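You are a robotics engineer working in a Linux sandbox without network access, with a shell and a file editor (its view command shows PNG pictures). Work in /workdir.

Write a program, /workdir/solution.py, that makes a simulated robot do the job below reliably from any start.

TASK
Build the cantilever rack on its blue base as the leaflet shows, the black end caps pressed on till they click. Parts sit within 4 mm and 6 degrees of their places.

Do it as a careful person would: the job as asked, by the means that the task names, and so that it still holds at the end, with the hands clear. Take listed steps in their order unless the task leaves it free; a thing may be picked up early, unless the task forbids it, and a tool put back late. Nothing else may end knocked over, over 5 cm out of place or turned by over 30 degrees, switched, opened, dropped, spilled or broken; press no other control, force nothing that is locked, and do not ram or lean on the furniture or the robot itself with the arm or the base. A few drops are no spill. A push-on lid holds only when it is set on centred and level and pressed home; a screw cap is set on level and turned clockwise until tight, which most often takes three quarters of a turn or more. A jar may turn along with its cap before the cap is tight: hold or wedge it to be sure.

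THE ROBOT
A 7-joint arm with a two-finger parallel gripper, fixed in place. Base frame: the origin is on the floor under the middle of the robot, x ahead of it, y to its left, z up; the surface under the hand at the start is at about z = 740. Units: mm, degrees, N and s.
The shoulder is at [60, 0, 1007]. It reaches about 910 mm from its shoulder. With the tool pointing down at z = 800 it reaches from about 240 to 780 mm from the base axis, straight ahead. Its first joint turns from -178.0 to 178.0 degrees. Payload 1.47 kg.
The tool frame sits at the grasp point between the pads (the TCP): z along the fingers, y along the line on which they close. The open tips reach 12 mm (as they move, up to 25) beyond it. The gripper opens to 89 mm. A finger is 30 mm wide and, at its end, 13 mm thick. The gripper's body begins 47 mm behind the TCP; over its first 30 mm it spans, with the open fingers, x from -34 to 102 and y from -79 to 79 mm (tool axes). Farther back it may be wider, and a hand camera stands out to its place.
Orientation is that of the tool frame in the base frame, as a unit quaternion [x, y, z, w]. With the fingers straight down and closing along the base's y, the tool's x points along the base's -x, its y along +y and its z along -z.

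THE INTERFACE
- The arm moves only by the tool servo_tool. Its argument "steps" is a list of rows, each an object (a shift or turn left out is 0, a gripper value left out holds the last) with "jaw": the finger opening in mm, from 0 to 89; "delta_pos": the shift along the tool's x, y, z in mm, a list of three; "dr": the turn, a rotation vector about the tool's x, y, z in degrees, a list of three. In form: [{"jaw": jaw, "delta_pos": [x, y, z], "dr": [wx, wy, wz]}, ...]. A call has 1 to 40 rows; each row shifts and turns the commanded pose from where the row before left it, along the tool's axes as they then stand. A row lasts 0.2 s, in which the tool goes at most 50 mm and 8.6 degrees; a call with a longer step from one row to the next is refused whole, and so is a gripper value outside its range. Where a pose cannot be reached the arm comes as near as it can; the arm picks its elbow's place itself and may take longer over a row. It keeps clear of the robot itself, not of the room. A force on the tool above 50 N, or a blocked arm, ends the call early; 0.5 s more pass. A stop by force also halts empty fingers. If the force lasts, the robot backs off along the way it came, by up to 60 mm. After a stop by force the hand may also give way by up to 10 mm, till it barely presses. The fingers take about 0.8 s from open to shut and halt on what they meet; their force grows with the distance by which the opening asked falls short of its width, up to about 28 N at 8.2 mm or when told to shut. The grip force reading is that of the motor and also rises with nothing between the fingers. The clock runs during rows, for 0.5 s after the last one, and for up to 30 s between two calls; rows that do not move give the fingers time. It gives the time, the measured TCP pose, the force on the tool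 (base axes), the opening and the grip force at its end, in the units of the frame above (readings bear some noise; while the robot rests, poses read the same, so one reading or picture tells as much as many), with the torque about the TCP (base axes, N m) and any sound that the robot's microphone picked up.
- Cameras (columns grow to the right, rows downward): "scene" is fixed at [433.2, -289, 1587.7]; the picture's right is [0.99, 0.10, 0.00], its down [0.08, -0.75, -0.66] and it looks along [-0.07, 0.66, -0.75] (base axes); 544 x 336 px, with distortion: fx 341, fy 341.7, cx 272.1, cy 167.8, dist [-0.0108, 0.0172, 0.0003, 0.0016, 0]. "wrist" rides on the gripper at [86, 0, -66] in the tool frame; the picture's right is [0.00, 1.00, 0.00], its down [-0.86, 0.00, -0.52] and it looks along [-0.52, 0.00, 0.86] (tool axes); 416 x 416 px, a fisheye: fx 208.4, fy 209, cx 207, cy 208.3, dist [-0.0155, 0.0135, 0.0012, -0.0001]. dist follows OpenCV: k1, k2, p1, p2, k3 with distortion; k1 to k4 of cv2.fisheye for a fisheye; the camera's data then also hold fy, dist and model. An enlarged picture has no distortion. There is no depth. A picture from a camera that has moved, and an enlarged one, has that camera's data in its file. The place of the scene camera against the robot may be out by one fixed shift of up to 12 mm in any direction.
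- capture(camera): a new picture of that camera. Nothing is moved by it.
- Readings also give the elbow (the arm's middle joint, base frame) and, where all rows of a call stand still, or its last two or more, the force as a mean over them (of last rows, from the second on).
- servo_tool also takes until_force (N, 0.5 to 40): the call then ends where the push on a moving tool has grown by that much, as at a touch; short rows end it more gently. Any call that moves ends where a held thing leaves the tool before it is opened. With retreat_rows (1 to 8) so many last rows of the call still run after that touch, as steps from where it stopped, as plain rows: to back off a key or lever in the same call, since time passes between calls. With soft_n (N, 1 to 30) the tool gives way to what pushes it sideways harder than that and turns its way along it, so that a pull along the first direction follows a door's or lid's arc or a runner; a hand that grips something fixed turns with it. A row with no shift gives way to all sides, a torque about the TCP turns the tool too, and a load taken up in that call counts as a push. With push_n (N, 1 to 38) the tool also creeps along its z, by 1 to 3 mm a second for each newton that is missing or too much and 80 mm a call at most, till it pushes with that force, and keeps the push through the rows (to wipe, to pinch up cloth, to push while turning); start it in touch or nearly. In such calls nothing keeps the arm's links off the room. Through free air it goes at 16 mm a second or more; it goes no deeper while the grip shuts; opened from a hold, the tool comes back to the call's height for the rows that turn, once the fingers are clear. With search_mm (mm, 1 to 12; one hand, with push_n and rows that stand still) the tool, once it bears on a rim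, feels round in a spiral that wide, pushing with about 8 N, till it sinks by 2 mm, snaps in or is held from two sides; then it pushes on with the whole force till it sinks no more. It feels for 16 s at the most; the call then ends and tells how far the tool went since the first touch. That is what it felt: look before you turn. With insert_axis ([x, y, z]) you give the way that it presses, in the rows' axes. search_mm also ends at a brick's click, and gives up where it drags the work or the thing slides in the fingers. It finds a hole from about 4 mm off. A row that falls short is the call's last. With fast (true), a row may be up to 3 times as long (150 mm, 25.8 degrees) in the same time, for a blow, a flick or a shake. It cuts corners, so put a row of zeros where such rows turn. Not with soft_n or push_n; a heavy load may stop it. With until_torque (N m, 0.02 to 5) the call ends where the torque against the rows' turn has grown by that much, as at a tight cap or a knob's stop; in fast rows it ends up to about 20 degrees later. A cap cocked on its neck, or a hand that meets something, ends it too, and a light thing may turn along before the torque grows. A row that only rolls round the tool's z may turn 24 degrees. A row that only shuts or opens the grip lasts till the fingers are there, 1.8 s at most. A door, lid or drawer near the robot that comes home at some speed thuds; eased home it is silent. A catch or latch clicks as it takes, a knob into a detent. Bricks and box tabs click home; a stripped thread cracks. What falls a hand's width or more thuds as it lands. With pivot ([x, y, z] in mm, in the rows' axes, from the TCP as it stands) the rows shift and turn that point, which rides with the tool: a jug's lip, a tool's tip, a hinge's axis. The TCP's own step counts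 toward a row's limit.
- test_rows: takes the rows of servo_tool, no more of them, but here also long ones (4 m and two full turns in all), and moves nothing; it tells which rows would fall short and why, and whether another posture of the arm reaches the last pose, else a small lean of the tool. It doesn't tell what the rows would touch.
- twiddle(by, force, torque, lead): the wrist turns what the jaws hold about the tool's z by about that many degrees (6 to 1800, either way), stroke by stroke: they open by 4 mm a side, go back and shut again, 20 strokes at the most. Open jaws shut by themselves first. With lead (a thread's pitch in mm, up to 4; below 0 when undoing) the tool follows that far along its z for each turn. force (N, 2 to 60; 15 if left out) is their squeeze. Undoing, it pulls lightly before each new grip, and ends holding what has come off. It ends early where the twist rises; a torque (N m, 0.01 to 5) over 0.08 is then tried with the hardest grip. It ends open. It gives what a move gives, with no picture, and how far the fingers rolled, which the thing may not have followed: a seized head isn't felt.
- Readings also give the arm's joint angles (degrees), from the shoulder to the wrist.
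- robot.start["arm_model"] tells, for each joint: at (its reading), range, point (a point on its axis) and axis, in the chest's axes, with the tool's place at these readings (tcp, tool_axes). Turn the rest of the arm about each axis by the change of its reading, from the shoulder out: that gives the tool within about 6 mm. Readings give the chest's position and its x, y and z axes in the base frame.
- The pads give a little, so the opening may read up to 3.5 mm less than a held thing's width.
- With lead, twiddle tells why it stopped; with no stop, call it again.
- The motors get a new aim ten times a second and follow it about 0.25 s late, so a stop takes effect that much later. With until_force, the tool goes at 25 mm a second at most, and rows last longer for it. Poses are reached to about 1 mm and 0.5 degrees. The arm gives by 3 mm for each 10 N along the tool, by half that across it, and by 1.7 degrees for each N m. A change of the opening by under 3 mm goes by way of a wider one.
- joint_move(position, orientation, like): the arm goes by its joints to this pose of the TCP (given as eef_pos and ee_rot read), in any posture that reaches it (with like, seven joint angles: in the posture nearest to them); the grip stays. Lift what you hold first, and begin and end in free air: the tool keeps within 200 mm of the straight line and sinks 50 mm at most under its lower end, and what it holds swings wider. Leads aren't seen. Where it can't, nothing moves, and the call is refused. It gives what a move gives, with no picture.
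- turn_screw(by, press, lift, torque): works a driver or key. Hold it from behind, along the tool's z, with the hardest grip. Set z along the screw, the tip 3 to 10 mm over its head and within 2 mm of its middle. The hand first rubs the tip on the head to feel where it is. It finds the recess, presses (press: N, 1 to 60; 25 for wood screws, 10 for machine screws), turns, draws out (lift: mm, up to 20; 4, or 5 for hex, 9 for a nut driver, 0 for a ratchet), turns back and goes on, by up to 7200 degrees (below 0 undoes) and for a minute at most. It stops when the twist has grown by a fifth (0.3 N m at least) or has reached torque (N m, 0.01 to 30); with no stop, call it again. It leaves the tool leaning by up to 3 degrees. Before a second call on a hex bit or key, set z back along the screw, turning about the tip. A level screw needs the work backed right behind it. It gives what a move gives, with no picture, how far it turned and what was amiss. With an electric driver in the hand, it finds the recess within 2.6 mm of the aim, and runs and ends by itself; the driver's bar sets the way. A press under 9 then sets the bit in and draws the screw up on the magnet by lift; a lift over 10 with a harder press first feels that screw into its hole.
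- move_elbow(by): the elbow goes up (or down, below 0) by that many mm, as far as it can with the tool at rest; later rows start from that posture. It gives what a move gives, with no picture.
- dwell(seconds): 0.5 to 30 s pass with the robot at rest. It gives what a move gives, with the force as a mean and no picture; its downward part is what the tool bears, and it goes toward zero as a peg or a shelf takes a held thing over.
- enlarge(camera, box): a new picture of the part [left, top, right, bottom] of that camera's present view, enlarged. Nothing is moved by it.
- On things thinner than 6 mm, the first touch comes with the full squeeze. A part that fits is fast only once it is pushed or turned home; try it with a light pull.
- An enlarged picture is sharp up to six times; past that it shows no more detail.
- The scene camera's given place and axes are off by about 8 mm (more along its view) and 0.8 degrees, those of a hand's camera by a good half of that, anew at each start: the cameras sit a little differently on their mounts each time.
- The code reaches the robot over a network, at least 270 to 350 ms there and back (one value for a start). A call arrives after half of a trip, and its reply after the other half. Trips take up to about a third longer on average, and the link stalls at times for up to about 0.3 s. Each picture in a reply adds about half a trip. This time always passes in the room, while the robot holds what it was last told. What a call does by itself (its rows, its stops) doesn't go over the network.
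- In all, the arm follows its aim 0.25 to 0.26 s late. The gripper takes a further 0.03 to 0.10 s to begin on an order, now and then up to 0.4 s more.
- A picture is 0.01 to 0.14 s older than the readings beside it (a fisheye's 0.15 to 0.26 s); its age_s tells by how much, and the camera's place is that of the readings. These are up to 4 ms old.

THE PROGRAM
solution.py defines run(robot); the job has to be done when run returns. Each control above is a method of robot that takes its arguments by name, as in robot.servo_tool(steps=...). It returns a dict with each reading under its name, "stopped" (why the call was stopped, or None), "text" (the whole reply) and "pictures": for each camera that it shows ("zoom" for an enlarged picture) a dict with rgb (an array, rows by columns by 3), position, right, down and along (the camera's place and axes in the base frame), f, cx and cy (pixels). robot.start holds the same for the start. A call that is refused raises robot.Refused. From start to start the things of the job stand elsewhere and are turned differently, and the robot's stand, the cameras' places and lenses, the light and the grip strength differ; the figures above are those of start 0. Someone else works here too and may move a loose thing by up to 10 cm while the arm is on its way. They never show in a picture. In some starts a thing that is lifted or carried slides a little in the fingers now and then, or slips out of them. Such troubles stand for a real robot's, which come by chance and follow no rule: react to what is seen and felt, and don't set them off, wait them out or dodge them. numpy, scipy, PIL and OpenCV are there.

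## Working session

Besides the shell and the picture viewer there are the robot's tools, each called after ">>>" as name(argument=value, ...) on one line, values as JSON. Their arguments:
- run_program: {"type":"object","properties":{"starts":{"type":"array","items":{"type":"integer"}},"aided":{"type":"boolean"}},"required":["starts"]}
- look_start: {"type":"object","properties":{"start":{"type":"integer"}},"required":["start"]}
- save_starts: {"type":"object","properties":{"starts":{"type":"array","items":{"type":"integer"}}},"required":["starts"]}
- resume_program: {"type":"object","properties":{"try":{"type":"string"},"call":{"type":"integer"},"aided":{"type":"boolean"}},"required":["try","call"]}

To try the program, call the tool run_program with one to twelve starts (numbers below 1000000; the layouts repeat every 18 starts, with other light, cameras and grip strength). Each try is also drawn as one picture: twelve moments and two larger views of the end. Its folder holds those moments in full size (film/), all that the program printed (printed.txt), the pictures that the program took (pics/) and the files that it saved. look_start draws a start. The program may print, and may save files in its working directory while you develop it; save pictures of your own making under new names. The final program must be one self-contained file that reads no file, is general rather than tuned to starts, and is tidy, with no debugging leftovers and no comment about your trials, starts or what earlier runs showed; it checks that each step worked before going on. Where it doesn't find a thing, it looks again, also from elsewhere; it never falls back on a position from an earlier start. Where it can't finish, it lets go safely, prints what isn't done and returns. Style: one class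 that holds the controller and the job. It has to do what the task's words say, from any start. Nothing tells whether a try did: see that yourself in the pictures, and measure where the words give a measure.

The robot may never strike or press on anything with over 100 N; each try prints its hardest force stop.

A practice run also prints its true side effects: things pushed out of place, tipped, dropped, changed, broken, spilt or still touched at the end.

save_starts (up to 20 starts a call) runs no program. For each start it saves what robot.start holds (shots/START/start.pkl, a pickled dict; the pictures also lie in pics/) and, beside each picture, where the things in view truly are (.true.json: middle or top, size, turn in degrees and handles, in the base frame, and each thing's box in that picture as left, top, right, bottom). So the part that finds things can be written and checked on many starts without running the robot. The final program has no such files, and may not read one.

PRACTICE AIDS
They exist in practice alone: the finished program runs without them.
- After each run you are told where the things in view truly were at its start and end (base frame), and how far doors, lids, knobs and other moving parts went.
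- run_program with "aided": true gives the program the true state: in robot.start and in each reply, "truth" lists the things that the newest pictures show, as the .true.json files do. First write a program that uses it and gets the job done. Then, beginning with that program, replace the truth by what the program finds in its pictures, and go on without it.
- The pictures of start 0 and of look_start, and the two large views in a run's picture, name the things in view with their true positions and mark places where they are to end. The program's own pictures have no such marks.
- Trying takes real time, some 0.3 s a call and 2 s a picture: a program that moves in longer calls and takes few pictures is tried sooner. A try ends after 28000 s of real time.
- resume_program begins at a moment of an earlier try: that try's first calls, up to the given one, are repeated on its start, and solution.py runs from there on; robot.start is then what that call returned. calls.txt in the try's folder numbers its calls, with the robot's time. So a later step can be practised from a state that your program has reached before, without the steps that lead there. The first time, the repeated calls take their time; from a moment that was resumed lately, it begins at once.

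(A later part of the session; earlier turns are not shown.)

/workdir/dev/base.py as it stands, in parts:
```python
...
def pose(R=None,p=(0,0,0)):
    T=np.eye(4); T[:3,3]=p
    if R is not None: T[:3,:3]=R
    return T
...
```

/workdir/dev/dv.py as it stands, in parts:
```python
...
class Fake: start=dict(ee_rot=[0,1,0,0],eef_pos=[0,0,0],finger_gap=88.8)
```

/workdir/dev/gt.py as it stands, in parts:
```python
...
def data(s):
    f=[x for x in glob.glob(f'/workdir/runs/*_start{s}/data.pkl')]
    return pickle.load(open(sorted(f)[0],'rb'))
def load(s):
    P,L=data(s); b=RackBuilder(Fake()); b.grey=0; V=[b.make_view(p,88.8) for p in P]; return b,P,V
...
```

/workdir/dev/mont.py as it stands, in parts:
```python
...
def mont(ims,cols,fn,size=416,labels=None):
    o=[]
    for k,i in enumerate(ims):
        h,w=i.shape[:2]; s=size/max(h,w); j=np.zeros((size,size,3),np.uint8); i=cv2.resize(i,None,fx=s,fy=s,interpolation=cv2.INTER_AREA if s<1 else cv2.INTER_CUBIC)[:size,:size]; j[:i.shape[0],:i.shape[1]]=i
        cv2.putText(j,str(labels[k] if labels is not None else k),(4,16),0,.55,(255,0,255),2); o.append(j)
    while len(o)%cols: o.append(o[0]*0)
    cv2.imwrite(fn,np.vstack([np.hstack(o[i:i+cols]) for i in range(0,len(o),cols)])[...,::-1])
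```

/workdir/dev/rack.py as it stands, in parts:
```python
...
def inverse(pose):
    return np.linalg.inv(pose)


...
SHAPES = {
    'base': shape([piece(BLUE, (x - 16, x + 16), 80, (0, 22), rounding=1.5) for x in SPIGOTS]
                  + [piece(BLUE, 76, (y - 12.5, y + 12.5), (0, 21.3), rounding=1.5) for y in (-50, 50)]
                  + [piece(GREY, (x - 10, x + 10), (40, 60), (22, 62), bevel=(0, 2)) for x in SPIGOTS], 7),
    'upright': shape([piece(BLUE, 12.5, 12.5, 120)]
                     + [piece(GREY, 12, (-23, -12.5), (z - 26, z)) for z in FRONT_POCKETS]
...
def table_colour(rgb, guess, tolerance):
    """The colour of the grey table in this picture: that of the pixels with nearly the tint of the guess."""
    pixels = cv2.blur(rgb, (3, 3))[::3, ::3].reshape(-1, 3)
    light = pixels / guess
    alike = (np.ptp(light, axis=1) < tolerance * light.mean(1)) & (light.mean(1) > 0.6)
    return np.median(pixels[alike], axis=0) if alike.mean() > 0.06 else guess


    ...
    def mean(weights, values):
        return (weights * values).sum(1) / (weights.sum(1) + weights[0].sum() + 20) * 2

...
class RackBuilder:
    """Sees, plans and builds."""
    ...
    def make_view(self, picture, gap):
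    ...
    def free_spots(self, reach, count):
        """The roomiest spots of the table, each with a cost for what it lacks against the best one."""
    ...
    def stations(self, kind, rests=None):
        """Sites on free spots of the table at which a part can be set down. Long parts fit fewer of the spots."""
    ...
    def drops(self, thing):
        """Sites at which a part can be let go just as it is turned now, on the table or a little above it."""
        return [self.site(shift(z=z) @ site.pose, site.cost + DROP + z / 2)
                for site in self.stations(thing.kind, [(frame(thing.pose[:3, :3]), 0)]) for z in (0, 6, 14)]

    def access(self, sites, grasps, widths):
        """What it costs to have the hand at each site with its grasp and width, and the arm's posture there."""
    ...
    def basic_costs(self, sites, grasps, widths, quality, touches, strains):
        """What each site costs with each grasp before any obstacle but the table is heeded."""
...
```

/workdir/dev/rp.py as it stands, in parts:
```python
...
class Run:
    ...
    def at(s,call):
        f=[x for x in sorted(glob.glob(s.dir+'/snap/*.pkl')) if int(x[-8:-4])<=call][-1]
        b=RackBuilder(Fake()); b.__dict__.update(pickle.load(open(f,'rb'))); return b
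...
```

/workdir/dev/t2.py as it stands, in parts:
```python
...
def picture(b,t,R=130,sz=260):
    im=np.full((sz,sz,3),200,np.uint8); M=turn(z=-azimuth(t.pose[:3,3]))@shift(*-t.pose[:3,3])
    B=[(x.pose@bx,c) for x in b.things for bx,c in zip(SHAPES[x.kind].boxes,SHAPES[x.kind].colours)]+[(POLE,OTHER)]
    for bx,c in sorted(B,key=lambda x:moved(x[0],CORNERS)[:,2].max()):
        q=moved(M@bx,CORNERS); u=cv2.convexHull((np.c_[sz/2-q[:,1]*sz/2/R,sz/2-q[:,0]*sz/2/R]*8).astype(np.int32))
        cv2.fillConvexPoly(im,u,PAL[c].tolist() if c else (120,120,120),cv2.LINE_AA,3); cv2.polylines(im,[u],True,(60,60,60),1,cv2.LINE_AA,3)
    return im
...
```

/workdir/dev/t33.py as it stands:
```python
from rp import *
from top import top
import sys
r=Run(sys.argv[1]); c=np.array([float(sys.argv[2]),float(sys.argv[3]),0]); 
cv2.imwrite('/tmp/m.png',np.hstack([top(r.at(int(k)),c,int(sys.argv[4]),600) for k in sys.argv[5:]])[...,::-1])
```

View /tmp/m.png

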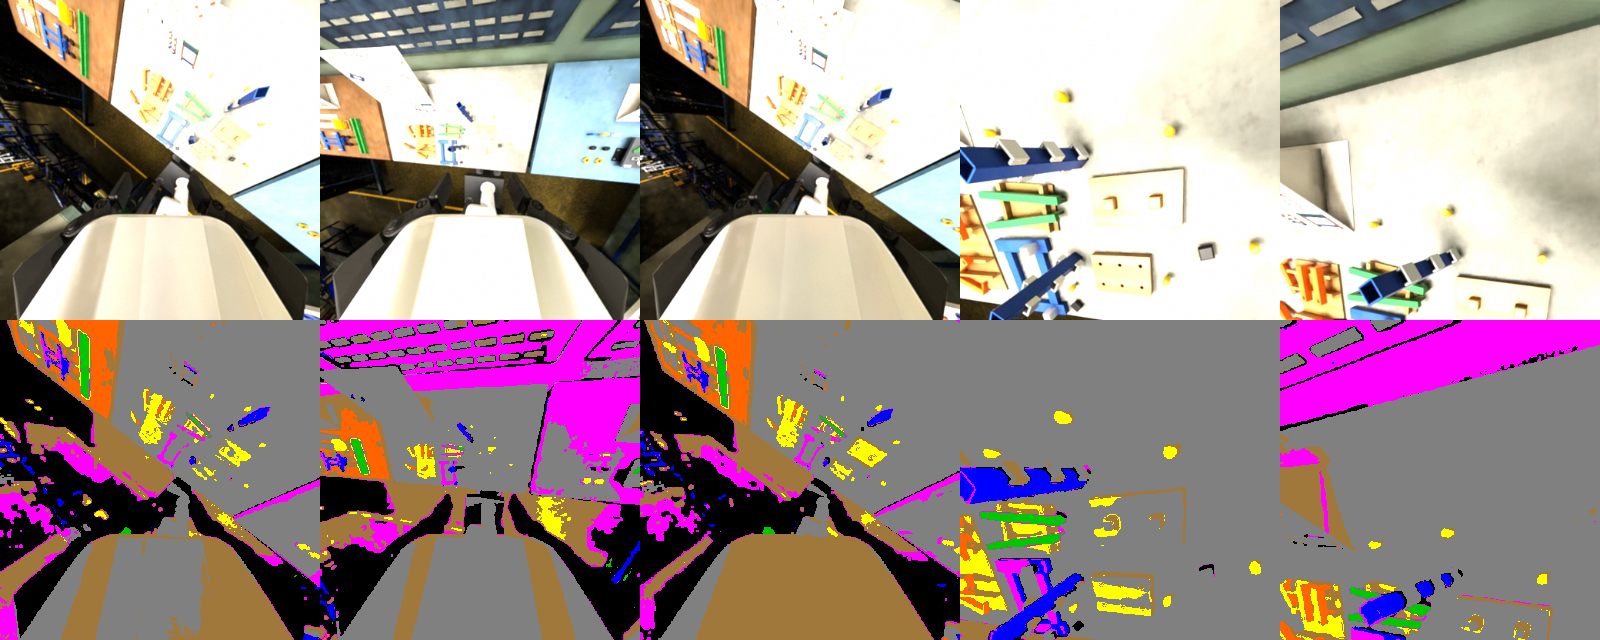

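```bash
cd /workdir/dev; export OMP_NUM_THREADS=1 OPENBLAS_NUM_THREADS=1; ls ../shots | wc -l; ls ../shots | tr '\n' ' '; cat > t50.py <<'E'
from t6 import *
out=[]
for d in sorted(glob.glob('/workdir/runs/0[12][0-9]_start*')):
    try: P,L=pickle.load(open(d+'/data.pkl','rb'))
    except Exception as e: continue
    b=RackBuilder(Fake())
    for p in P[:25]: b.make_view(p,p['gap'])
    out.append((np.median(b.greys,axis=0).max(),d.split('/')[-1][-8:],np.mean([(p['rgb'].min(2)>250).mean() for p in P[3:25]])))
print(len(out),' '.join('%d'%o[0] for o in sorted(out))); print([(int(o[0]),o[1],round(float(o[2]),2)) for o in sorted(out)[-8:]])
E
python3 t50.py
```

```text
18
0 1 10 11 12 13 14 15 16 17 2 3 4 5 6 7 8 9 
numpy/_core/fromnumeric.py:3860: RuntimeWarning: Mean of empty slice.
  return _methods._mean(a, axis=axis, dtype=dtype,
numpy/_core/_methods.py:144: RuntimeWarning: invalid value encountered in scalar divide
  ret = ret.dtype.type(ret / rcount)
Traceback (most recent call last):
  File "/workdir/dev/t50.py", line 9, in <module>
    print(len(out),' '.join('%d'%o[0] for o in sorted(out))); print([(int(o[0]),o[1],round(float(o[2]),2)) for o in sorted(out)[-8:]])
                   ~~~~~~~~^^^^^^^^^^^^^^^^^^^^^^^^^^^^^^^^
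  File "/workdir/dev/t50.py", line 9, in <genexpr>
    print(len(out),' '.join('%d'%o[0] for o in sorted(out))); print([(int(o[0]),o[1],round(float(o[2]),2)) for o in sorted(out)[-8:]])
                            ~~~~^~~~~
ValueError: cannot convert float NaN to integer
```

>>> save_starts(starts=[205,187,223,241,259,277,295,313,331,349,300,301,302,303,304,305,306,307,308,309])

```text
shots/205: start.pkl, pics/000_scene.true.json, pics/000_wrist.true.json
shots/187: start.pkl, pics/000_scene.true.json, pics/000_wrist.true.json
shots/223: start.pkl, pics/000_scene.true.json, pics/000_wrist.true.json
shots/241: start.pkl, pics/000_scene.true.json, pics/000_wrist.true.json
shots/259: start.pkl, pics/000_scene.true.json, pics/000_wrist.true.json
shots/277: start.pkl, pics/000_scene.true.json, pics/000_wrist.true.json
shots/295: start.pkl, pics/000_scene.true.json, pics/000_wrist.true.json
shots/313: start.pkl, pics/000_scene.true.json, pics/000_wrist.true.json
shots/331: start.pkl, pics/000_scene.true.json, pics/000_wrist.true.json
shots/349: start.pkl, pics/000_scene.true.json, pics/000_wrist.true.json
shots/300: start.pkl, pics/000_scene.true.json, pics/000_wrist.true.json
shots/301: start.pkl, pics/000_scene.true.json, pics/000_wrist.true.json
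shots/302: start.pkl, pics/000_scene.true.json, pics/000_wrist.true.json
shots/303: start.pkl, pics/000_scene.true.json, pics/000_wrist.true.json
shots/304: start.pkl, pics/000_scene.true.json, pics/000_wrist.true.json
shots/305: start.pkl, pics/000_scene.true.json, pics/000_wrist.true.json
shots/306: start.pkl, pics/000_scene.true.json, pics/000_wrist.true.json
shots/307: start.pkl, pics/000_scene.true.json, pics/000_wrist.true.json
shots/308: start.pkl, pics/000_scene.true.json, pics/000_wrist.true.json
shots/309: start.pkl, pics/000_scene.true.json, pics/000_wrist.true.json
```

```bash
cd /workdir/dev; export OMP_NUM_THREADS=1 OPENBLAS_NUM_THREADS=1; sed -i 's/    b=RackBuilder(Fake())$/    if len(P)<25: continue\n    b=RackBuilder(Fake())/' t50.py; python3 t50.py; cat > t51.py <<'E'
from t6 import *
import sys
ims=[];lab=[]
for s in sys.argv[1:]:
    S=pickle.load(open(f'/workdir/shots/{s}/start.pkl','rb')); w=S['pictures']['wrist']['rgb']; sc=S['pictures']['scene']['rgb']
    ims.append(cv2.resize(w,(200,200))); lab.append(s)
    print(s,'wrist mean %.0f sat %.2f'%(w.mean(),(w.min(2)>250).mean()),'scene %.0f %.2f'%(sc.mean(),(sc.min(2)>250).mean()),end=' | ')
mont(ims,7,'/tmp/m.png',200,lab)
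E
python3 t51.py 205 187 223 241 259 277 295 313 331 349 300 301 302 303 304 305 306 307 308 309 7
```

```text
64 138 140 144 148 150 152 153 154 155 156 156 157 157 158 162 162 162 162 163 164 164 165 168 168 168 169 170 170 170 171 171 171 171 172 174 175 176 177 178 178 179 180 180 180 181 181 181 182 184 184 186 186 187 188 189 192 193 194 200 205 205 213 213 255
[(193, 'start103', 0.0), (194, 'start151', 0.01), (200, 'start196', 0.01), (205, 'start207', 0.0), (205, 'start158', 0.0), (213, 'start167', 0.08), (213, 'start183', 0.0), (255, 'start205', 0.47)]
205 wrist mean 135 sat 0.22 scene 87 0.00 | 187 wrist mean 83 sat 0.00 scene 82 0.00 | 223 wrist mean 74 sat 0.00 scene 88 0.00 | 241 wrist mean 100 sat 0.00 scene 98 0.00 | 259 wrist mean 99 sat 0.00 scene 85 0.00 | 277 wrist mean 78 sat 0.00 scene 81 0.00 | 295 wrist mean 96 sat 0.00 scene 79 0.00 | 313 wrist mean 86 sat 0.00 scene 104 0.00 | 331 wrist mean 79 sat 0.01 scene 90 0.00 | 349 wrist mean 87 sat 0.00 scene 91 0.00 | 300 wrist mean 78 sat 0.00 scene 107 0.05 | 301 wrist mean 118 sat 0.01 scene 99 0.00 | 302 wrist mean 90 sat 0.00 scene 92 0.01 | 303 wrist mean 102 sat 0.00 scene 109 0.03 | 304 wrist mean 66 sat 0.00 scene 73 0.01 | 305 wrist mean 94 sat 0.00 scene 97 0.02 | 306 wrist mean 98 sat 0.00 scene 83 0.00 | 307 wrist mean 98 sat 0.00 scene 106 0.00 | 308 wrist mean 99 sat 0.00 scene 106 0.01 | 309 wrist mean 82 sat 0.00 scene 98 0.01 | 7 wrist mean 84 sat 0.00 scene 125 0.10 | 
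```

View /tmp/m.png

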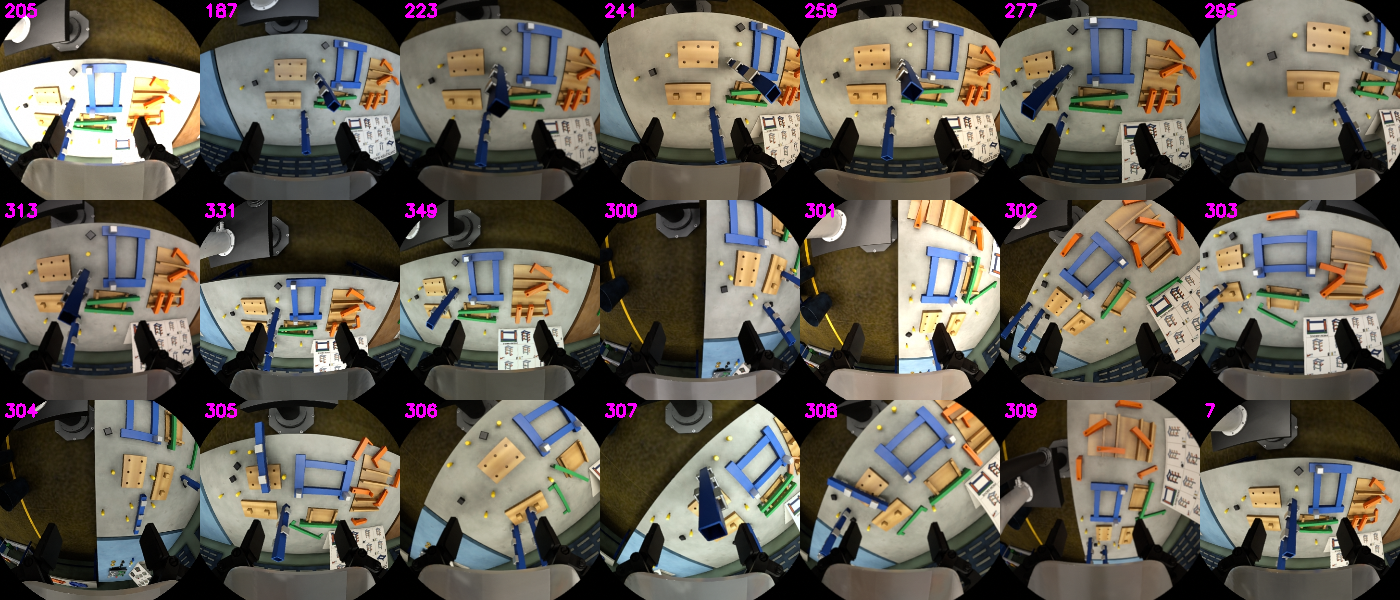

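```bash
cd /workdir/dev; export OMP_NUM_THREADS=1 OPENBLAS_NUM_THREADS=1; ls ../runs/028_start205/pics | head -12; ls ../runs/028_start207/pics | grep -v zoom | grep -v json | head -20 | tr '\n' ' '; cat ../runs/028_start205/pics/$(ls ../runs/028_start205/pics | grep json | sed -n 4p) | head -c 900; cat > t52.py <<'E'
from rp import *
import sys
for n in sys.argv[1:]:
    r=Run(n); b=RackBuilder(Fake())
    for p in r.P: b.make_view(p,p['gap'])
    g=np.array(b.greys[1:]).max(1)
    print(n,[l['call'][0] for l in r.L[:3]],' '.join('%d:%d'%(p['call'],x) for p,x in list(zip(r.P,g))[::6]))
E
python3 t52.py 026_start183 028_start207 028_start196
```

```text
000_scene.json
000_scene.png
000_wrist.json
000_wrist.png
005_zoom.json
005_zoom.png
008_zoom.json
008_zoom.png
012_zoom.json
012_zoom.png
016_zoom.json
016_zoom.png
000_scene.png 000_wrist.png {"position": [462.2, 18.4, 1341.6], "right": [0.0464, -0.9922, -0.1158], "down": [-0.9716, -0.0718, 0.2254], "along": [-0.2319, 0.1021, -0.9674], "f": 97.0, "cx": 207.8, "cy": 207.8, "age_s": 0.159}026_start183 ['s', 'j', 'd'] 4:218 22:205 40:227 58:210 79:204 97:217 118:227 137:227 163:204 184:227 202:213 220:225 238:232 256:193 275:190 311:191 336:208 371:229 399:168 431:198 471:212 500:198 525:219 549:225 580:197 620:200 643:215 671:196 703:197 737:228 762:203 794:212 828:160 853:226 883:205 925:226 954:235 985:224 1006:200 1034:195 1059:207 1080:212 1115:229 1138:218 1156:232 1174:215 1192:211 1210:203 1228:205 1256:196 1284:184 1311:223 1330:198 1348:196 1366:221 1384:199 1403:187 1423:183 1441:218 1459:233 1477:218 1495:221 1514:193 1533:210 1552:180 1570:205 1590:239 1609:189 1627:195 1645:191 1663:201 1681:217 1701:223 1719:212 1738:218 1756:221 1774:226 1792:189 1810:220 1828:194 1856:208
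028_start207 ['s', 'j', 'd'] 4:198 22:225 40:202 59:178 77:212 95:193 116:206 134:212 152:207 170:215 188:184 206:188 224:198 242:196 260:196 286:205 321:206 351:189 385:216 416:209 451:199 485:183 515:212 545:207 580:203 610:200 648:200 677:195 708:191 738:198 774:198 802:232 827:188 861:222 887:207 917:184 946:199 974:217 1003:167 1036:209 1060:159
028_start196 ['s', 'j', 'd'] 4:196 22:209 40:206 58:199 76:203 94:195 113:212 139:201 168:175 199:161 234:180 270:186 301:200 333:190 369:175 403:196 443:163 475:202 510:183 539:180 572:198 604:202 639:170 670:166 705:160 736:209 761:140 810:185 856:223 881:163 915:202 948:200 978:207
```

```bash
cd /workdir; cp solution.py dev/solution_028.py; cat > solution.py <<'E'
import numpy as np
def run(robot):
    def tell(name, picture):
        rgb = picture['rgb']
        print(name, rgb.shape, 'mean %.0f' % rgb.mean(), 'sat %.2f' % (rgb.min(2) > 250).mean(), {k: v for k, v in picture.items() if k not in ('rgb', 'position', 'right', 'down', 'along')})
    tell('zoom', robot.enlarge(camera='wrist', box=[130, 100, 290, 260])['pictures']['zoom'])
    for _ in range(3):
        reply = robot.capture(camera='wrist')
        tell('wrist', reply['pictures']['wrist'])
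        tell('zoom', robot.enlarge(camera='wrist', box=[130, 100, 290, 260])['pictures']['zoom'])
        robot.dwell(seconds=5)
    print(reply['text'])
    tell('scene', robot.capture(camera='scene')['pictures']['scene'])
E
sed -n 20,27p runs/028_start205/calls.txt
```

```text
20 29.4 s enlarge
21 31.9 s joint_move
22 33.3 s dwell
23 33.7 s enlarge
24 36.8 s joint_move
25 38.2 s dwell
26 38.5 s enlarge
27 41.3 s joint_move
```

>>> resume_program(try="028_start205", call=26)

```text
start 205: the program ran to its end; ended at 61 s after 11 calls; force stops 0; side effects: none; picture: runs/030_start205/film.png
truly, at the start (base frame, mm): blue rack base middle [360.0, 361.0, 771.0], turned -179.0 degrees; blue upright middle [619.0, 167.0, 860.0], turned 34.0 degrees; blue upright middle [417.0, 220.0, 860.0], turned -35.0 degrees; orange arm middle [395.0, 727.0, 750.0], turned 158.0 degrees; yellow stop pin middle [347.0, 236.0, 759.0], turned -126.0 degrees; orange arm middle [331.0, 600.0, 759.0], turned 47.0 degrees; yellow stop pin middle [705.0, 169.0, 759.0], turned 107.0 degrees; orange arm middle [396.0, 574.0, 774.0], turned 27.0 degrees; yellow stop pin middle [636.0, 0.0, 759.0], turned 122.0 degrees; orange arm middle [519.0, 676.0, 750.0], turned 6.0 degrees; yellow stop pin middle [388.0, 7.0, 759.0], turned -144.0 degrees; orange arm middle [522.0, 569.0, 774.0], turned -90.0 degrees; yellow stop pin middle [680.0, 341.0, 759.0], turned -68.0 degrees; orange arm middle [523.0, 513.0, 774.0], turned -90.0 degrees; yellow stop pin middle [461.0, -135.0, 759.0], turned 179.0 degrees; green back tie middle [513.0, 323.0, 762.0], turned 95.0 degrees
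truly, at the end (base frame, mm): blue rack base middle [360.0, 361.0, 771.0], turned -179.0 degrees; blue upright middle [619.0, 167.0, 860.0], turned 34.0 degrees; blue upright middle [417.0, 220.0, 860.0], turned -35.0 degrees; orange arm middle [395.0, 727.0, 750.0], turned 158.0 degrees; yellow stop pin middle [347.0, 236.0, 759.0], turned -126.0 degrees; orange arm middle [331.0, 600.0, 759.0], turned 47.0 degrees; yellow stop pin middle [705.0, 169.0, 759.0], turned 107.0 degrees; orange arm middle [396.0, 574.0, 774.0], turned 27.0 degrees; yellow stop pin middle [636.0, 0.0, 759.0], turned 122.0 degrees; orange arm middle [519.0, 676.0, 750.0], turned 6.0 degrees; yellow stop pin middle [388.0, 7.0, 759.0], turned -144.0 degrees; orange arm middle [522.0, 569.0, 774.0], turned -90.0 degrees; yellow stop pin middle [680.0, 341.0, 759.0], turned -68.0 degrees; orange arm middle [523.0, 513.0, 774.0], turned -90.0 degrees; yellow stop pin middle [461.0, -135.0, 759.0], turned 179.0 degrees; green back tie middle [513.0, 323.0, 762.0], turned 95.0 degrees
zoom (416, 416, 3) mean 206 sat 0.51 {'f': 461.8, 'cx': 199.0, 'cy': 286.8, 'age_s': 0.162}
wrist (416, 416, 3) mean 163 sat 0.28 {'f': 208.4, 'cx': 207.0, 'cy': 208.3, 'fy': 209.0, 'dist': array([-0.0155,  0.0135,  0.0012, -0.0001]), 'model': 'fisheye', 'age_s': 0.163}
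zoom (416, 416, 3) mean 206 sat 0.54 {'f': 461.8, 'cx': 199.0, 'cy': 286.8, 'age_s': 0.168}
wrist (416, 416, 3) mean 164 sat 0.28 {'f': 208.4, 'cx': 207.0, 'cy': 208.3, 'fy': 209.0, 'dist': array([-0.0155,  0.0135,  0.0012, -0.0001]), 'model': 'fisheye', 'age_s': 0.174}
zoom (416, 416, 3) mean 206 sat 0.54 {'f': 461.8, 'cx': 199.0, 'cy': 286.8, 'age_s': 0.156}
wrist (416, 416, 3) mean 151 sat 0.11 {'f': 208.4, 'cx': 207.0, 'cy': 208.3, 'fy': 209.0, 'dist': array([-0.0155,  0.0135,  0.0012, -0.0001]), 'model': 'fisheye', 'age_s': 0.155}
zoom (416, 416, 3) mean 209 sat 0.59 {'f': 461.8, 'cx': 199.0, 'cy': 286.8, 'age_s': 0.17}
taken
scene (336, 544, 3) mean 86 sat 0.00 {'f': 318.7, 'cx': 272.1, 'cy': 167.8, 'fy': 319.3, 'dist': array([-0.0108,  0.0172,  0.0003,  0.0016,  0.    ]), 'model': 'radial', 'age_s': 0.021}
```

```bash
cd /workdir; cat > solution.py <<'E'
import numpy as np
def run(robot):
    def tell(picture):
        rgb = picture['rgb']
        return '%.0f/%.2f' % (rgb.mean(), (rgb.min(2) > 250).mean())
    print('wrist', [tell(robot.capture(camera='wrist')['pictures']['wrist']) for _ in range(14)])
    print('zoom', [tell(robot.enlarge(camera='wrist', box=[130, 100, 290, 260])['pictures']['zoom']) for _ in range(10)])
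    for _ in range(4):
        robot.dwell(seconds=30)
        print(tell(robot.capture(camera='wrist')['pictures']['wrist']), tell(robot.enlarge(camera='wrist', box=[130, 100, 290, 260])['pictures']['zoom']))
E
```

```text
(no output)
```

>>> resume_program(try="028_start205", call=26)

```text
start 205: the program ran to its end; ended at 180 s after 36 calls; force stops 0; side effects: none; picture: runs/031_start205/film.png
truly, at the start (base frame, mm): blue rack base middle [360.0, 361.0, 771.0], turned -179.0 degrees; blue upright middle [619.0, 167.0, 860.0], turned 34.0 degrees; blue upright middle [417.0, 220.0, 860.0], turned -35.0 degrees; orange arm middle [395.0, 727.0, 750.0], turned 158.0 degrees; yellow stop pin middle [347.0, 236.0, 759.0], turned -126.0 degrees; orange arm middle [331.0, 600.0, 759.0], turned 47.0 degrees; yellow stop pin middle [705.0, 169.0, 759.0], turned 107.0 degrees; orange arm middle [396.0, 574.0, 774.0], turned 27.0 degrees; yellow stop pin middle [636.0, 0.0, 759.0], turned 122.0 degrees; orange arm middle [519.0, 676.0, 750.0], turned 6.0 degrees; yellow stop pin middle [388.0, 7.0, 759.0], turned -144.0 degrees; orange arm middle [522.0, 569.0, 774.0], turned -90.0 degrees; yellow stop pin middle [680.0, 341.0, 759.0], turned -68.0 degrees; orange arm middle [523.0, 513.0, 774.0], turned -90.0 degrees; yellow stop pin middle [461.0, -135.0, 759.0], turned 179.0 degrees; green back tie middle [513.0, 323.0, 762.0], turned 95.0 degrees
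truly, at the end (base frame, mm): blue rack base middle [360.0, 361.0, 771.0], turned -179.0 degrees; blue upright middle [619.0, 167.0, 860.0], turned 34.0 degrees; blue upright middle [417.0, 220.0, 860.0], turned -35.0 degrees; orange arm middle [395.0, 727.0, 750.0], turned 158.0 degrees; yellow stop pin middle [347.0, 236.0, 759.0], turned -126.0 degrees; orange arm middle [331.0, 600.0, 759.0], turned 47.0 degrees; yellow stop pin middle [705.0, 169.0, 759.0], turned 107.0 degrees; orange arm middle [396.0, 574.0, 774.0], turned 27.0 degrees; yellow stop pin middle [636.0, 0.0, 759.0], turned 122.0 degrees; orange arm middle [519.0, 676.0, 750.0], turned 6.0 degrees; yellow stop pin middle [388.0, 7.0, 759.0], turned -144.0 degrees; orange arm middle [522.0, 569.0, 774.0], turned -90.0 degrees; yellow stop pin middle [680.0, 341.0, 759.0], turned -68.0 degrees; orange arm middle [523.0, 513.0, 774.0], turned -90.0 degrees; yellow stop pin middle [461.0, -135.0, 759.0], turned 179.0 degrees; green back tie middle [513.0, 323.0, 762.0], turned 95.0 degrees
wrist ['159/0.24', '154/0.17', '150/0.11', '160/0.25', '160/0.24', '154/0.17', '158/0.21', '155/0.17', '146/0.06', '151/0.11', '158/0.22', '156/0.20', '151/0.12', '156/0.20']
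zoom ['205/0.48', '204/0.46', '206/0.53', '206/0.52', '204/0.45', '206/0.52', '201/0.33', '207/0.54', '201/0.33', '205/0.48']
158/0.22 203/0.43
154/0.16 205/0.49
152/0.13 205/0.50
143/0.04 204/0.47
```

>>> save_starts(starts=[500,501,502,503,504,505,506,507,508,509,510,511,512,513,514,515,516,517,518,519])

```text
shots/500: start.pkl, pics/000_scene.true.json, pics/000_wrist.true.json
shots/501: start.pkl, pics/000_scene.true.json, pics/000_wrist.true.json
shots/502: start.pkl, pics/000_scene.true.json, pics/000_wrist.true.json
shots/503: start.pkl, pics/000_scene.true.json, pics/000_wrist.true.json
shots/504: start.pkl, pics/000_scene.true.json, pics/000_wrist.true.json
shots/505: start.pkl, pics/000_scene.true.json, pics/000_wrist.true.json
shots/506: start.pkl, pics/000_scene.true.json, pics/000_wrist.true.json
shots/507: start.pkl, pics/000_scene.true.json, pics/000_wrist.true.json
shots/508: start.pkl, pics/000_scene.true.json, pics/000_wrist.true.json
shots/509: start.pkl, pics/000_scene.true.json, pics/000_wrist.true.json
shots/510: start.pkl, pics/000_scene.true.json, pics/000_wrist.true.json
shots/511: start.pkl, pics/000_scene.true.json, pics/000_wrist.true.json
shots/512: start.pkl, pics/000_scene.true.json, pics/000_wrist.true.json
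shots/513: start.pkl, pics/000_scene.true.json, pics/000_wrist.true.json
shots/514: start.pkl, pics/000_scene.true.json, pics/000_wrist.true.json
shots/515: start.pkl, pics/000_scene.true.json, pics/000_wrist.true.json
shots/516: start.pkl, pics/000_scene.true.json, pics/000_wrist.true.json
shots/517: start.pkl, pics/000_scene.true.json, pics/000_wrist.true.json
shots/518: start.pkl, pics/000_scene.true.json, pics/000_wrist.true.json
shots/519: start.pkl, pics/000_scene.true.json, pics/000_wrist.true.json
```

>>> save_starts(starts=[520,521,522,523,524,525,526,527,528,529,530,531,532,533,534,535,536,537,538,539])

```text
shots/520: start.pkl, pics/000_scene.true.json, pics/000_wrist.true.json
shots/521: start.pkl, pics/000_scene.true.json, pics/000_wrist.true.json
shots/522: start.pkl, pics/000_scene.true.json, pics/000_wrist.true.json
shots/523: start.pkl, pics/000_scene.true.json, pics/000_wrist.true.json
shots/524: start.pkl, pics/000_scene.true.json, pics/000_wrist.true.json
shots/525: start.pkl, pics/000_scene.true.json, pics/000_wrist.true.json
shots/526: start.pkl, pics/000_scene.true.json, pics/000_wrist.true.json
shots/527: start.pkl, pics/000_scene.true.json, pics/000_wrist.true.json
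shots/528: start.pkl, pics/000_scene.true.json, pics/000_wrist.true.json
shots/529: start.pkl, pics/000_scene.true.json, pics/000_wrist.true.json
shots/530: start.pkl, pics/000_scene.true.json, pics/000_wrist.true.json
shots/531: start.pkl, pics/000_scene.true.json, pics/000_wrist.true.json
shots/532: start.pkl, pics/000_scene.true.json, pics/000_wrist.true.json
shots/533: start.pkl, pics/000_scene.true.json, pics/000_wrist.true.json
shots/534: start.pkl, pics/000_scene.true.json, pics/000_wrist.true.json
shots/535: start.pkl, pics/000_scene.true.json, pics/000_wrist.true.json
shots/536: start.pkl, pics/000_scene.true.json, pics/000_wrist.true.json
shots/537: start.pkl, pics/000_scene.true.json, pics/000_wrist.true.json
shots/538: start.pkl, pics/000_scene.true.json, pics/000_wrist.true.json
shots/539: start.pkl, pics/000_scene.true.json, pics/000_wrist.true.json
```

>>> save_starts(starts=[540,541,542,543,544,545,546,547,548,549,550,551,552,553,554,555,556,557,558,559])

```text
shots/540: start.pkl, pics/000_scene.true.json, pics/000_wrist.true.json
shots/541: start.pkl, pics/000_scene.true.json, pics/000_wrist.true.json
shots/542: start.pkl, pics/000_scene.true.json, pics/000_wrist.true.json
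shots/543: start.pkl, pics/000_scene.true.json, pics/000_wrist.true.json
shots/544: start.pkl, pics/000_scene.true.json, pics/000_wrist.true.json
shots/545: start.pkl, pics/000_scene.true.json, pics/000_wrist.true.json
shots/546: start.pkl, pics/000_scene.true.json, pics/000_wrist.true.json
shots/547: start.pkl, pics/000_scene.true.json, pics/000_wrist.true.json
shots/548: start.pkl, pics/000_scene.true.json, pics/000_wrist.true.json
shots/549: start.pkl, pics/000_scene.true.json, pics/000_wrist.true.json
shots/550: start.pkl, pics/000_scene.true.json, pics/000_wrist.true.json
shots/551: start.pkl, pics/000_scene.true.json, pics/000_wrist.true.json
shots/552: start.pkl, pics/000_scene.true.json, pics/000_wrist.true.json
shots/553: start.pkl, pics/000_scene.true.json, pics/000_wrist.true.json
shots/554: start.pkl, pics/000_scene.true.json, pics/000_wrist.true.json
shots/555: start.pkl, pics/000_scene.true.json, pics/000_wrist.true.json
shots/556: start.pkl, pics/000_scene.true.json, pics/000_wrist.true.json
shots/557: start.pkl, pics/000_scene.true.json, pics/000_wrist.true.json
shots/558: start.pkl, pics/000_scene.true.json, pics/000_wrist.true.json
shots/559: start.pkl, pics/000_scene.true.json, pics/000_wrist.true.json
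```

>>> save_starts(starts=[560,561,562,563,564,565,566,567,568,569,570,571,572,573,574,575,576,577,578,579])

```text
shots/560: start.pkl, pics/000_scene.true.json, pics/000_wrist.true.json
shots/561: start.pkl, pics/000_scene.true.json, pics/000_wrist.true.json
shots/562: start.pkl, pics/000_scene.true.json, pics/000_wrist.true.json
shots/563: start.pkl, pics/000_scene.true.json, pics/000_wrist.true.json
shots/564: start.pkl, pics/000_scene.true.json, pics/000_wrist.true.json
shots/565: start.pkl, pics/000_scene.true.json, pics/000_wrist.true.json
shots/566: start.pkl, pics/000_scene.true.json, pics/000_wrist.true.json
shots/567: start.pkl, pics/000_scene.true.json, pics/000_wrist.true.json
shots/568: start.pkl, pics/000_scene.true.json, pics/000_wrist.true.json
shots/569: start.pkl, pics/000_scene.true.json, pics/000_wrist.true.json
shots/570: start.pkl, pics/000_scene.true.json, pics/000_wrist.true.json
shots/571: start.pkl, pics/000_scene.true.json, pics/000_wrist.true.json
shots/572: start.pkl, pics/000_scene.true.json, pics/000_wrist.true.json
shots/573: start.pkl, pics/000_scene.true.json, pics/000_wrist.true.json
shots/574: start.pkl, pics/000_scene.true.json, pics/000_wrist.true.json
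shots/575: start.pkl, pics/000_scene.true.json, pics/000_wrist.true.json
shots/576: start.pkl, pics/000_scene.true.json, pics/000_wrist.true.json
shots/577: start.pkl, pics/000_scene.true.json, pics/000_wrist.true.json
shots/578: start.pkl, pics/000_scene.true.json, pics/000_wrist.true.json
shots/579: start.pkl, pics/000_scene.true.json, pics/000_wrist.true.json
```

>>> save_starts(starts=[580,581,582,583,584,585,586,587,588,589,590,591,592,593,594,595,596,597,598,599])

```text
shots/580: start.pkl, pics/000_scene.true.json, pics/000_wrist.true.json
shots/581: start.pkl, pics/000_scene.true.json, pics/000_wrist.true.json
shots/582: start.pkl, pics/000_scene.true.json, pics/000_wrist.true.json
shots/583: start.pkl, pics/000_scene.true.json, pics/000_wrist.true.json
shots/584: start.pkl, pics/000_scene.true.json, pics/000_wrist.true.json
shots/585: start.pkl, pics/000_scene.true.json, pics/000_wrist.true.json
shots/586: start.pkl, pics/000_scene.true.json, pics/000_wrist.true.json
shots/587: start.pkl, pics/000_scene.true.json, pics/000_wrist.true.json
shots/588: start.pkl, pics/000_scene.true.json, pics/000_wrist.true.json
shots/589: start.pkl, pics/000_scene.true.json, pics/000_wrist.true.json
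shots/590: start.pkl, pics/000_scene.true.json, pics/000_wrist.true.json
shots/591: start.pkl, pics/000_scene.true.json, pics/000_wrist.true.json
shots/592: start.pkl, pics/000_scene.true.json, pics/000_wrist.true.json
shots/593: start.pkl, pics/000_scene.true.json, pics/000_wrist.true.json
shots/594: start.pkl, pics/000_scene.true.json, pics/000_wrist.true.json
shots/595: start.pkl, pics/000_scene.true.json, pics/000_wrist.true.json
shots/596: start.pkl, pics/000_scene.true.json, pics/000_wrist.true.json
shots/597: start.pkl, pics/000_scene.true.json, pics/000_wrist.true.json
shots/598: start.pkl, pics/000_scene.true.json, pics/000_wrist.true.json
shots/599: start.pkl, pics/000_scene.true.json, pics/000_wrist.true.json
```

```bash
cd /workdir/dev; cp solution_028.py ../solution.py; export OMP_NUM_THREADS=1 OPENBLAS_NUM_THREADS=1; cat > t53.py <<'E'
from t6 import *
import os
out=[]
for s in os.listdir('/workdir/shots'):
    S=pickle.load(open(f'/workdir/shots/{s}/start.pkl','rb')); w=S['pictures']['wrist']['rgb']
    g=table_colour(w[:250],np.array([150,147,137]),0.2); out.append((g.max(),int(s),w))
out.sort(key=lambda o:o[0])
print(len(out),' '.join('%d'%o[0] for o in out)); print([(int(o[0]),o[1]) for o in out[-12:]+out[:4]])
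sel=out[-11:]+out[:3]
mont([cv2.resize(o[2],(220,220)) for o in sel],7,'/tmp/m.png',220,[str(o[1]) for o in sel])
E
python3 t53.py
```

```text
138 124 125 135 138 142 143 144 144 144 145 145 146 146 146 147 147 148 148 148 148 148 150 151 152 153 153 154 154 154 155 155 155 156 157 157 157 157 158 158 158 160 160 160 160 160 160 161 161 161 162 162 162 163 163 163 164 165 165 166 166 167 167 167 168 168 168 169 169 169 169 170 170 171 171 171 172 172 172 173 173 173 174 174 175 176 177 178 178 178 179 180 181 181 181 181 182 183 183 184 185 186 187 188 189 189 190 190 190 191 192 192 194 196 198 198 198 199 200 200 200 201 201 202 202 202 202 206 207 211 212 214 215 217 226 228 230 230 254
[(206, 581), (207, 1), (211, 547), (212, 596), (214, 543), (215, 591), (217, 534), (226, 0), (228, 3), (230, 551), (230, 301), (254, 205), (124, 223), (125, 518), (135, 277), (138, 515)]
```

View /tmp/m.png

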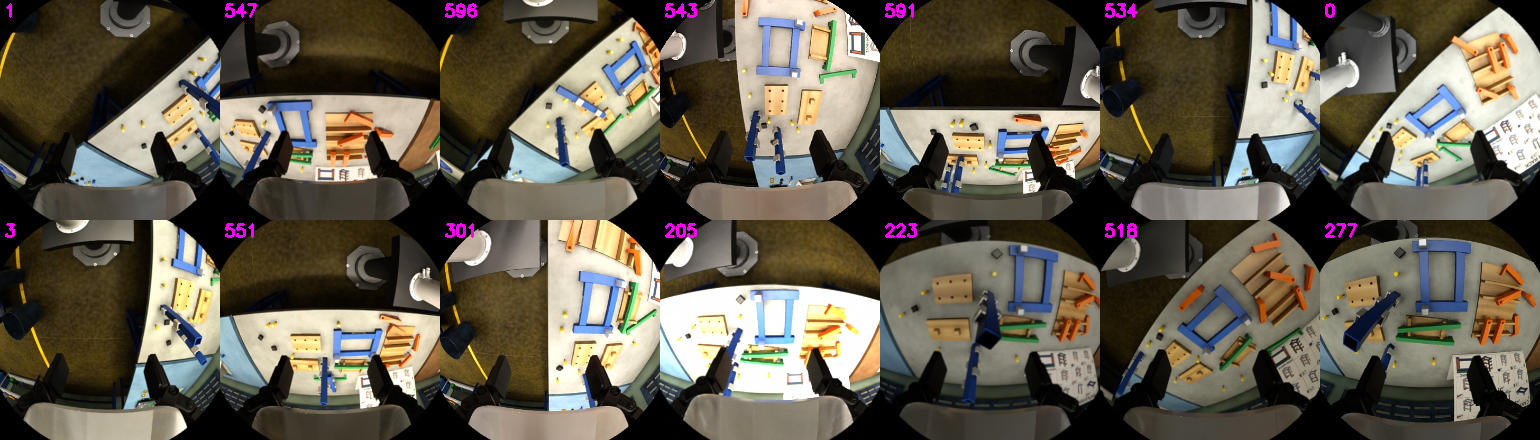

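```bash
cd /workdir/dev; export OMP_NUM_THREADS=1 OPENBLAS_NUM_THREADS=1; cat > t54.py <<'E'
from rp import *
r=Run('028_start211'); b=r.at(244); print(b.held and b.held.kind, b.grip.round(2), b.width)
t=b.held
for kind in ['arm']:
    print('spots',[(s.round(),round(float(c),1)) for s,c in b.free_spots(min(SHAPES[kind].reach,70),5)])
    st=b.stations(kind); dr=b.drops(t); print(len(st),len(dr))
    for name,S in (('st',st),('dr',dr)):
        if not S: continue
        g=inverse(b.grip)[None]
        basic=b.basic_costs(S,g,np.array([b.width]),np.zeros(1),np.zeros((1,3)),np.zeros((1,3)))[:,0]
        cost,_=b.access(S,np.repeat(g,len(S),0),np.full(len(S),b.width))
        print(name,np.isfinite(basic).sum(),np.isfinite(cost).sum(),np.isfinite(cost+basic).sum())
print([(x.kind,x.pose[:3,3].round()) for x in b.things if x.kind in('arm','tie','leaflet')])
E
python3 t54.py; python3 t33.py 028_start211 200 480 520 244 2>&1 | tail -3; cat src/e_grasps.py
```

```text
arm [[ 0.25  0.97  0.   -7.34]
 [-0.    0.   -1.   12.61]
 [-0.97  0.25  0.   21.15]
 [ 0.    0.    0.    1.  ]] 20.000000000000007
spots [(array([-96., 462., 740.]), 0.0), (array([-132.,  354.,  740.]), 1.0), (array([138., 588., 740.]), 1.4), (array([ 12., 480., 740.]), 1.7), (array([498., 300., 740.]), 1.8)]
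19 0
st 0 0 0
[('leaflet', array([ 26., 649., 745.])), ('tie', array([270., 534., 762.])), ('tie', array([-222.,  462.,  748.])), ('arm', array([-241.,  318.,  789.])), ('arm', array([-130.,  527.,  751.])), ('arm', array([-106.,  425.,  755.])), ('arm', array([-53., 311., 759.])), ('arm', array([ 77., 592., 810.])), ('arm', array([-66., 584., 751.]))]
upright [664. 439. 861.] [0. 0. 1.] r 746
upright [556. 466. 861.] [ 0. -0.  1.] r 680


# ---------------------------------------------------------------- grasps, resting poses and places

PAD = np.array([(x, 0, z) for x in np.arange(-14, 15, 2.0) for z in np.arange(-12, 25, 2.0)])
PLAY = 9.0
DROP = 8.0
PINCH = shift(z=12)

# The least share of a part's outline that fits a picture, where the part is held and where it sits in the rack.
SHOWN = {'upright': 0.25, 'tie': 0.3, 'arm': 0.5, 'pin': 0, 'cap': 0}
SEATED = {'upright': 0.45, 'tie': 0.55, 'arm': 0.65, 'pin': 0.4, 'cap': 0.4}


def grasp_table(kind, weight, *ways):
    """Grasps of a part: the tool's pose in the part's frame, the width, a cost, the touch's middle, and the strain.

    The strain's share along the vertical tells how hard the part's weight twists it between the pads.
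    Each way gives the box that is gripped, a frame in it with the fingers closing along y, the stops along z
    at which the pads may end, an extra cost, and perhaps the only angles from which the hand may come.
    Across, the pads end at the box's middle, at its far side or past it.
    """
    form, rows = SHAPES[kind], []
    for piece, spine, stops, extra, *angles in ways:
        half, thick, _ = np.abs((inverse(spine) @ piece)[:3, :3]).sum(1)
        tip, poses = fingertip(2 * thick), []
        for angle, stop, side in product(*angles or [range(0, 360, 15)], stops, (0, 180)):
            aside, along = np.round([np.sin(np.radians(angle)), np.cos(np.radians(angle))], 6)
            ends = np.array([0.5, half - 3]) - tip * abs(aside) - 16 * abs(along)
            z = stop - np.sign(along) * (tip * abs(along) + 16 * abs(aside))
            poses += [spine @ shift(x, 0, z) @ turn(y=angle) @ turn(z=side)
                      for x in np.unique(np.r_[np.sign(aside) * ends, -8 * aside])]
        poses = np.array(poses)
        pads = moved(poses, PAD)
        touch = (np.abs(moved(inverse(piece), pads)) < 1).all(2)
        area = 4 * touch.sum(1) + 1e-6
        middle = 4 * np.einsum('np,npj->nj', touch, pads) / area[:, None]
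        spread = 4 * (np.linalg.norm(pads - middle[:, None], axis=2) * touch).sum(1) / area + 1e-6
        lever = weight * (form.centre - middle) / spread[:, None]
        cost = extra + 250 / area + 0.1 * np.linalg.norm(lever, axis=1)
        lens = box_distance((poses @ CAMERA)[:, :3, 3], form.boxes).min(1)
        off_axis = np.linalg.norm((inverse(SPINES[kind][0]) @ poses @ CAMERA)[:, :2, 3], axis=1)
        cost += (np.maximum(50 - lens, 0) / 12) ** 2 + (form.reach > 90) * (np.maximum(50 - off_axis, 0) / 18) ** 2
        free = (clearance(poses[:, None] @ fingers(2 * thick + 2), form.boxes, 1) > 0.5) & (lens > 25)
        free &= (clearance(poses[:, None] @ HAND, form.boxes, 6) > 5) & (area > 110)
        rows.append([column[free] for column in (poses, np.full(len(poses), 2 * thick), cost, middle,
                                                 np.cross(poses[:, :3, 1], lever))])
    return [np.concatenate(column) for column in zip(*rows)]


def across(kind, stops, rolls=(0, 90)):
    return [(SHAPES[kind].boxes[0], SPINES[kind][0] @ turn(z=roll), stops, 0) for roll in rolls]


def over_pocket(top, side):
    return box(12, sorted((-12.5 * side, 23 * side)), (top - 26, top)), shift(0, 5.25 * side, top - 13), (-13, 13), 2


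GRASPS = {'upright': grasp_table('upright', 4.3, *across('upright', (-95, -35, -10, 15, 35, 62, 82, 100)),
                                 over_pocket(FRONT_POCKETS[1], -1), over_pocket(BACK_POCKETS[1], 1)),
          'tie': grasp_table('tie', 1.4, *across('tie', 17.9 * np.arange(-4, 5))),
          'arm': grasp_table('arm', 1.2, *across('arm', range(-36, 37, 12)),
                             (SHAPES['arm'].boxes[1], shift(0, 46, -10), (-12, -6, 4, 10), 3),
                             (box(10, (39, 49), 23), shift(y=44) @ turn(x=90), (-12, -8, 0), 5)),
          'pin': grasp_table('pin', 0.3, *across('pin', (-16, -9, -4, 0, 9), (0,)),
                             (box(7, 7, 19), turn(x=90), (-12, 0, 12), 4, (90, 270))),
          'cap': grasp_table('cap', 0.3, *across('cap', (-7.5, -1.7, 2.5, 6.7), (0,)))}
SYMMETRIES = {'pin': [turn(z=angle) for angle in range(0, 180, 15)], 'cap': [turn(), turn(z=90)]}

# The ways in which each part can be set down, with a cost for those in which it stands less safely.
RESTS = {'upright': ((turn(), 0), (turn(y=90), 0), (turn(y=-90), 0), (turn(x=90), 1), (turn(x=-90), 1)),
         'tie': ((turn(x=90), 0), (turn(x=-90), 0), (turn(y=90), 2), (turn(y=-90), 2)),
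         'arm': ((turn(x=15.6), 0), (turn(x=-90), 0), (turn(y=90), 0), (turn(y=-90), 0)),
         'pin': ((turn(), 1), (turn(y=90), 1), (turn(y=-90), 1)),
         'cap': ((turn(), 0), (turn(y=90), 1), (turn(y=-90), 1))}

# How deep each part goes into its place, and from where it comes to the mouth of that place.
DEPTHS = {'upright': 40, 'tie': 26, 'arm': 26, 'pin': 16, 'cap': 7}
TIPS = {'upright': (0, 0, -120), 'tie': (0, -4.5, -20.5), 'arm': (0, 46, -23), 'pin': (0, 0, -19), 'cap': (0, 0, -9.5)}
LEADS = {'upright': (0, 0, 30), 'tie': (0, 45, 15), 'arm': (0, -40, 0), 'pin': (0, 0, 25), 'cap': (0, 0, 25)}


class Record(SimpleNamespace):
    """Named values that are equal only to themselves."""
    __eq__, __ne__, __hash__ = object.__eq__, object.__ne__, object.__hash__


def Slot(kind, *seats):
    return Record(kind=kind, seats=seats, part=None, misses=0)


def leaflet_steps():
    """The places in the rack, step by step. Each is given by its poses in the frames of what bears it."""
    base = Slot('base')
    posts = [Slot('upright', (base, shift(x, 50, 142))) for x in SPIGOTS]
    steps = [[base], posts]
    steps += [[Slot('tie', *[(post, shift(-x, 20.5, z - 5.5)) for post, x in zip(posts, SPIGOTS)])] for z in BACK_POCKETS]
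    for z in FRONT_POCKETS:
        arms = [Slot('arm', (post, shift(0, -62, z - 3))) for post in posts]
        steps += [arms, [Slot('pin', (arm, shift(0, -39, 26))) for arm in arms]]
    return steps + [[Slot('cap', (post, shift(z=122.5))) for post in posts]]


def seat_of(slot):
    """The pose that a part has in this place."""
    poses = [(bearer.part.pose if bearer.part else seat_of(bearer)) @ seat for bearer, seat in slot.seats]
    if len(poses) == 1:
        return poses[0]
    mouths = [moved(pose, np.array([[x, -4.5, 0]]))[0] for pose, x in zip(poses, SPIGOTS)]
    along = unit(mouths[1] - mouths[0])
    back = unit(np.cross(poses[0][:3, 2] + poses[1][:3, 2], along))
    return frame(np.array([along, back, np.cross(along, back)]).T, np.mean(mouths, axis=0)) @ shift(y=4.5)


def misfit(slot, pose):
    """How far a part at this pose is off its seat at the most, however it is turned where that makes no difference."""
    points = SHAPES[slot.kind].corners * ((0, 0, 1) if slot.kind in SYMMETRIES else 1)
    return np.linalg.norm(moved(pose - seat_of(slot), points), axis=1).max()


def rack_play(kind):
    """How firmly a part of the rack is held to its known pose: it can rock a little about its foot."""
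    if kind == 'base':
        return firmness((2, 2, 0.2, 0.05, 0.05, 1))
    return firmness((0.4, 0.4, 0.4, 0.4, 0.4, 0.4), shift(*TIPS[kind]))


def way_in(kind, seat):
    """The shifts from its seat by which a part stands in the free air, at the mouth of its place, and home."""
    mouth = np.array([0, 0, DEPTHS[kind] + 3.0])
    return np.array([mouth + LEADS[kind], mouth, 0 * mouth]) @ seat[:3, :3].T


def displaced(poses, shifts):
    """Each pose shifted by each of its shifts (poses by shifts)."""
    result = np.repeat(poses[:, None], shifts.shape[1], axis=1)
    result[..., :3, 3] += shifts
    return result


WAY_DOWN = np.array([60 * UP, 30 * UP, 0 * UP])


def slid(grip, slides):
    """The grips that come of these slides between the pads (x, y, z and a turn about y)."""
    return PINCH @ motions(slides[:, :3], slides[:, 3:] * (0, 1, 0)) @ inverse(PINCH) @ grip


def standoff(tools):
    """Where the open hand stands before it goes in to a grasp, and after it has let go."""
    return shift(z=15) @ tools @ shift(z=-60)
```

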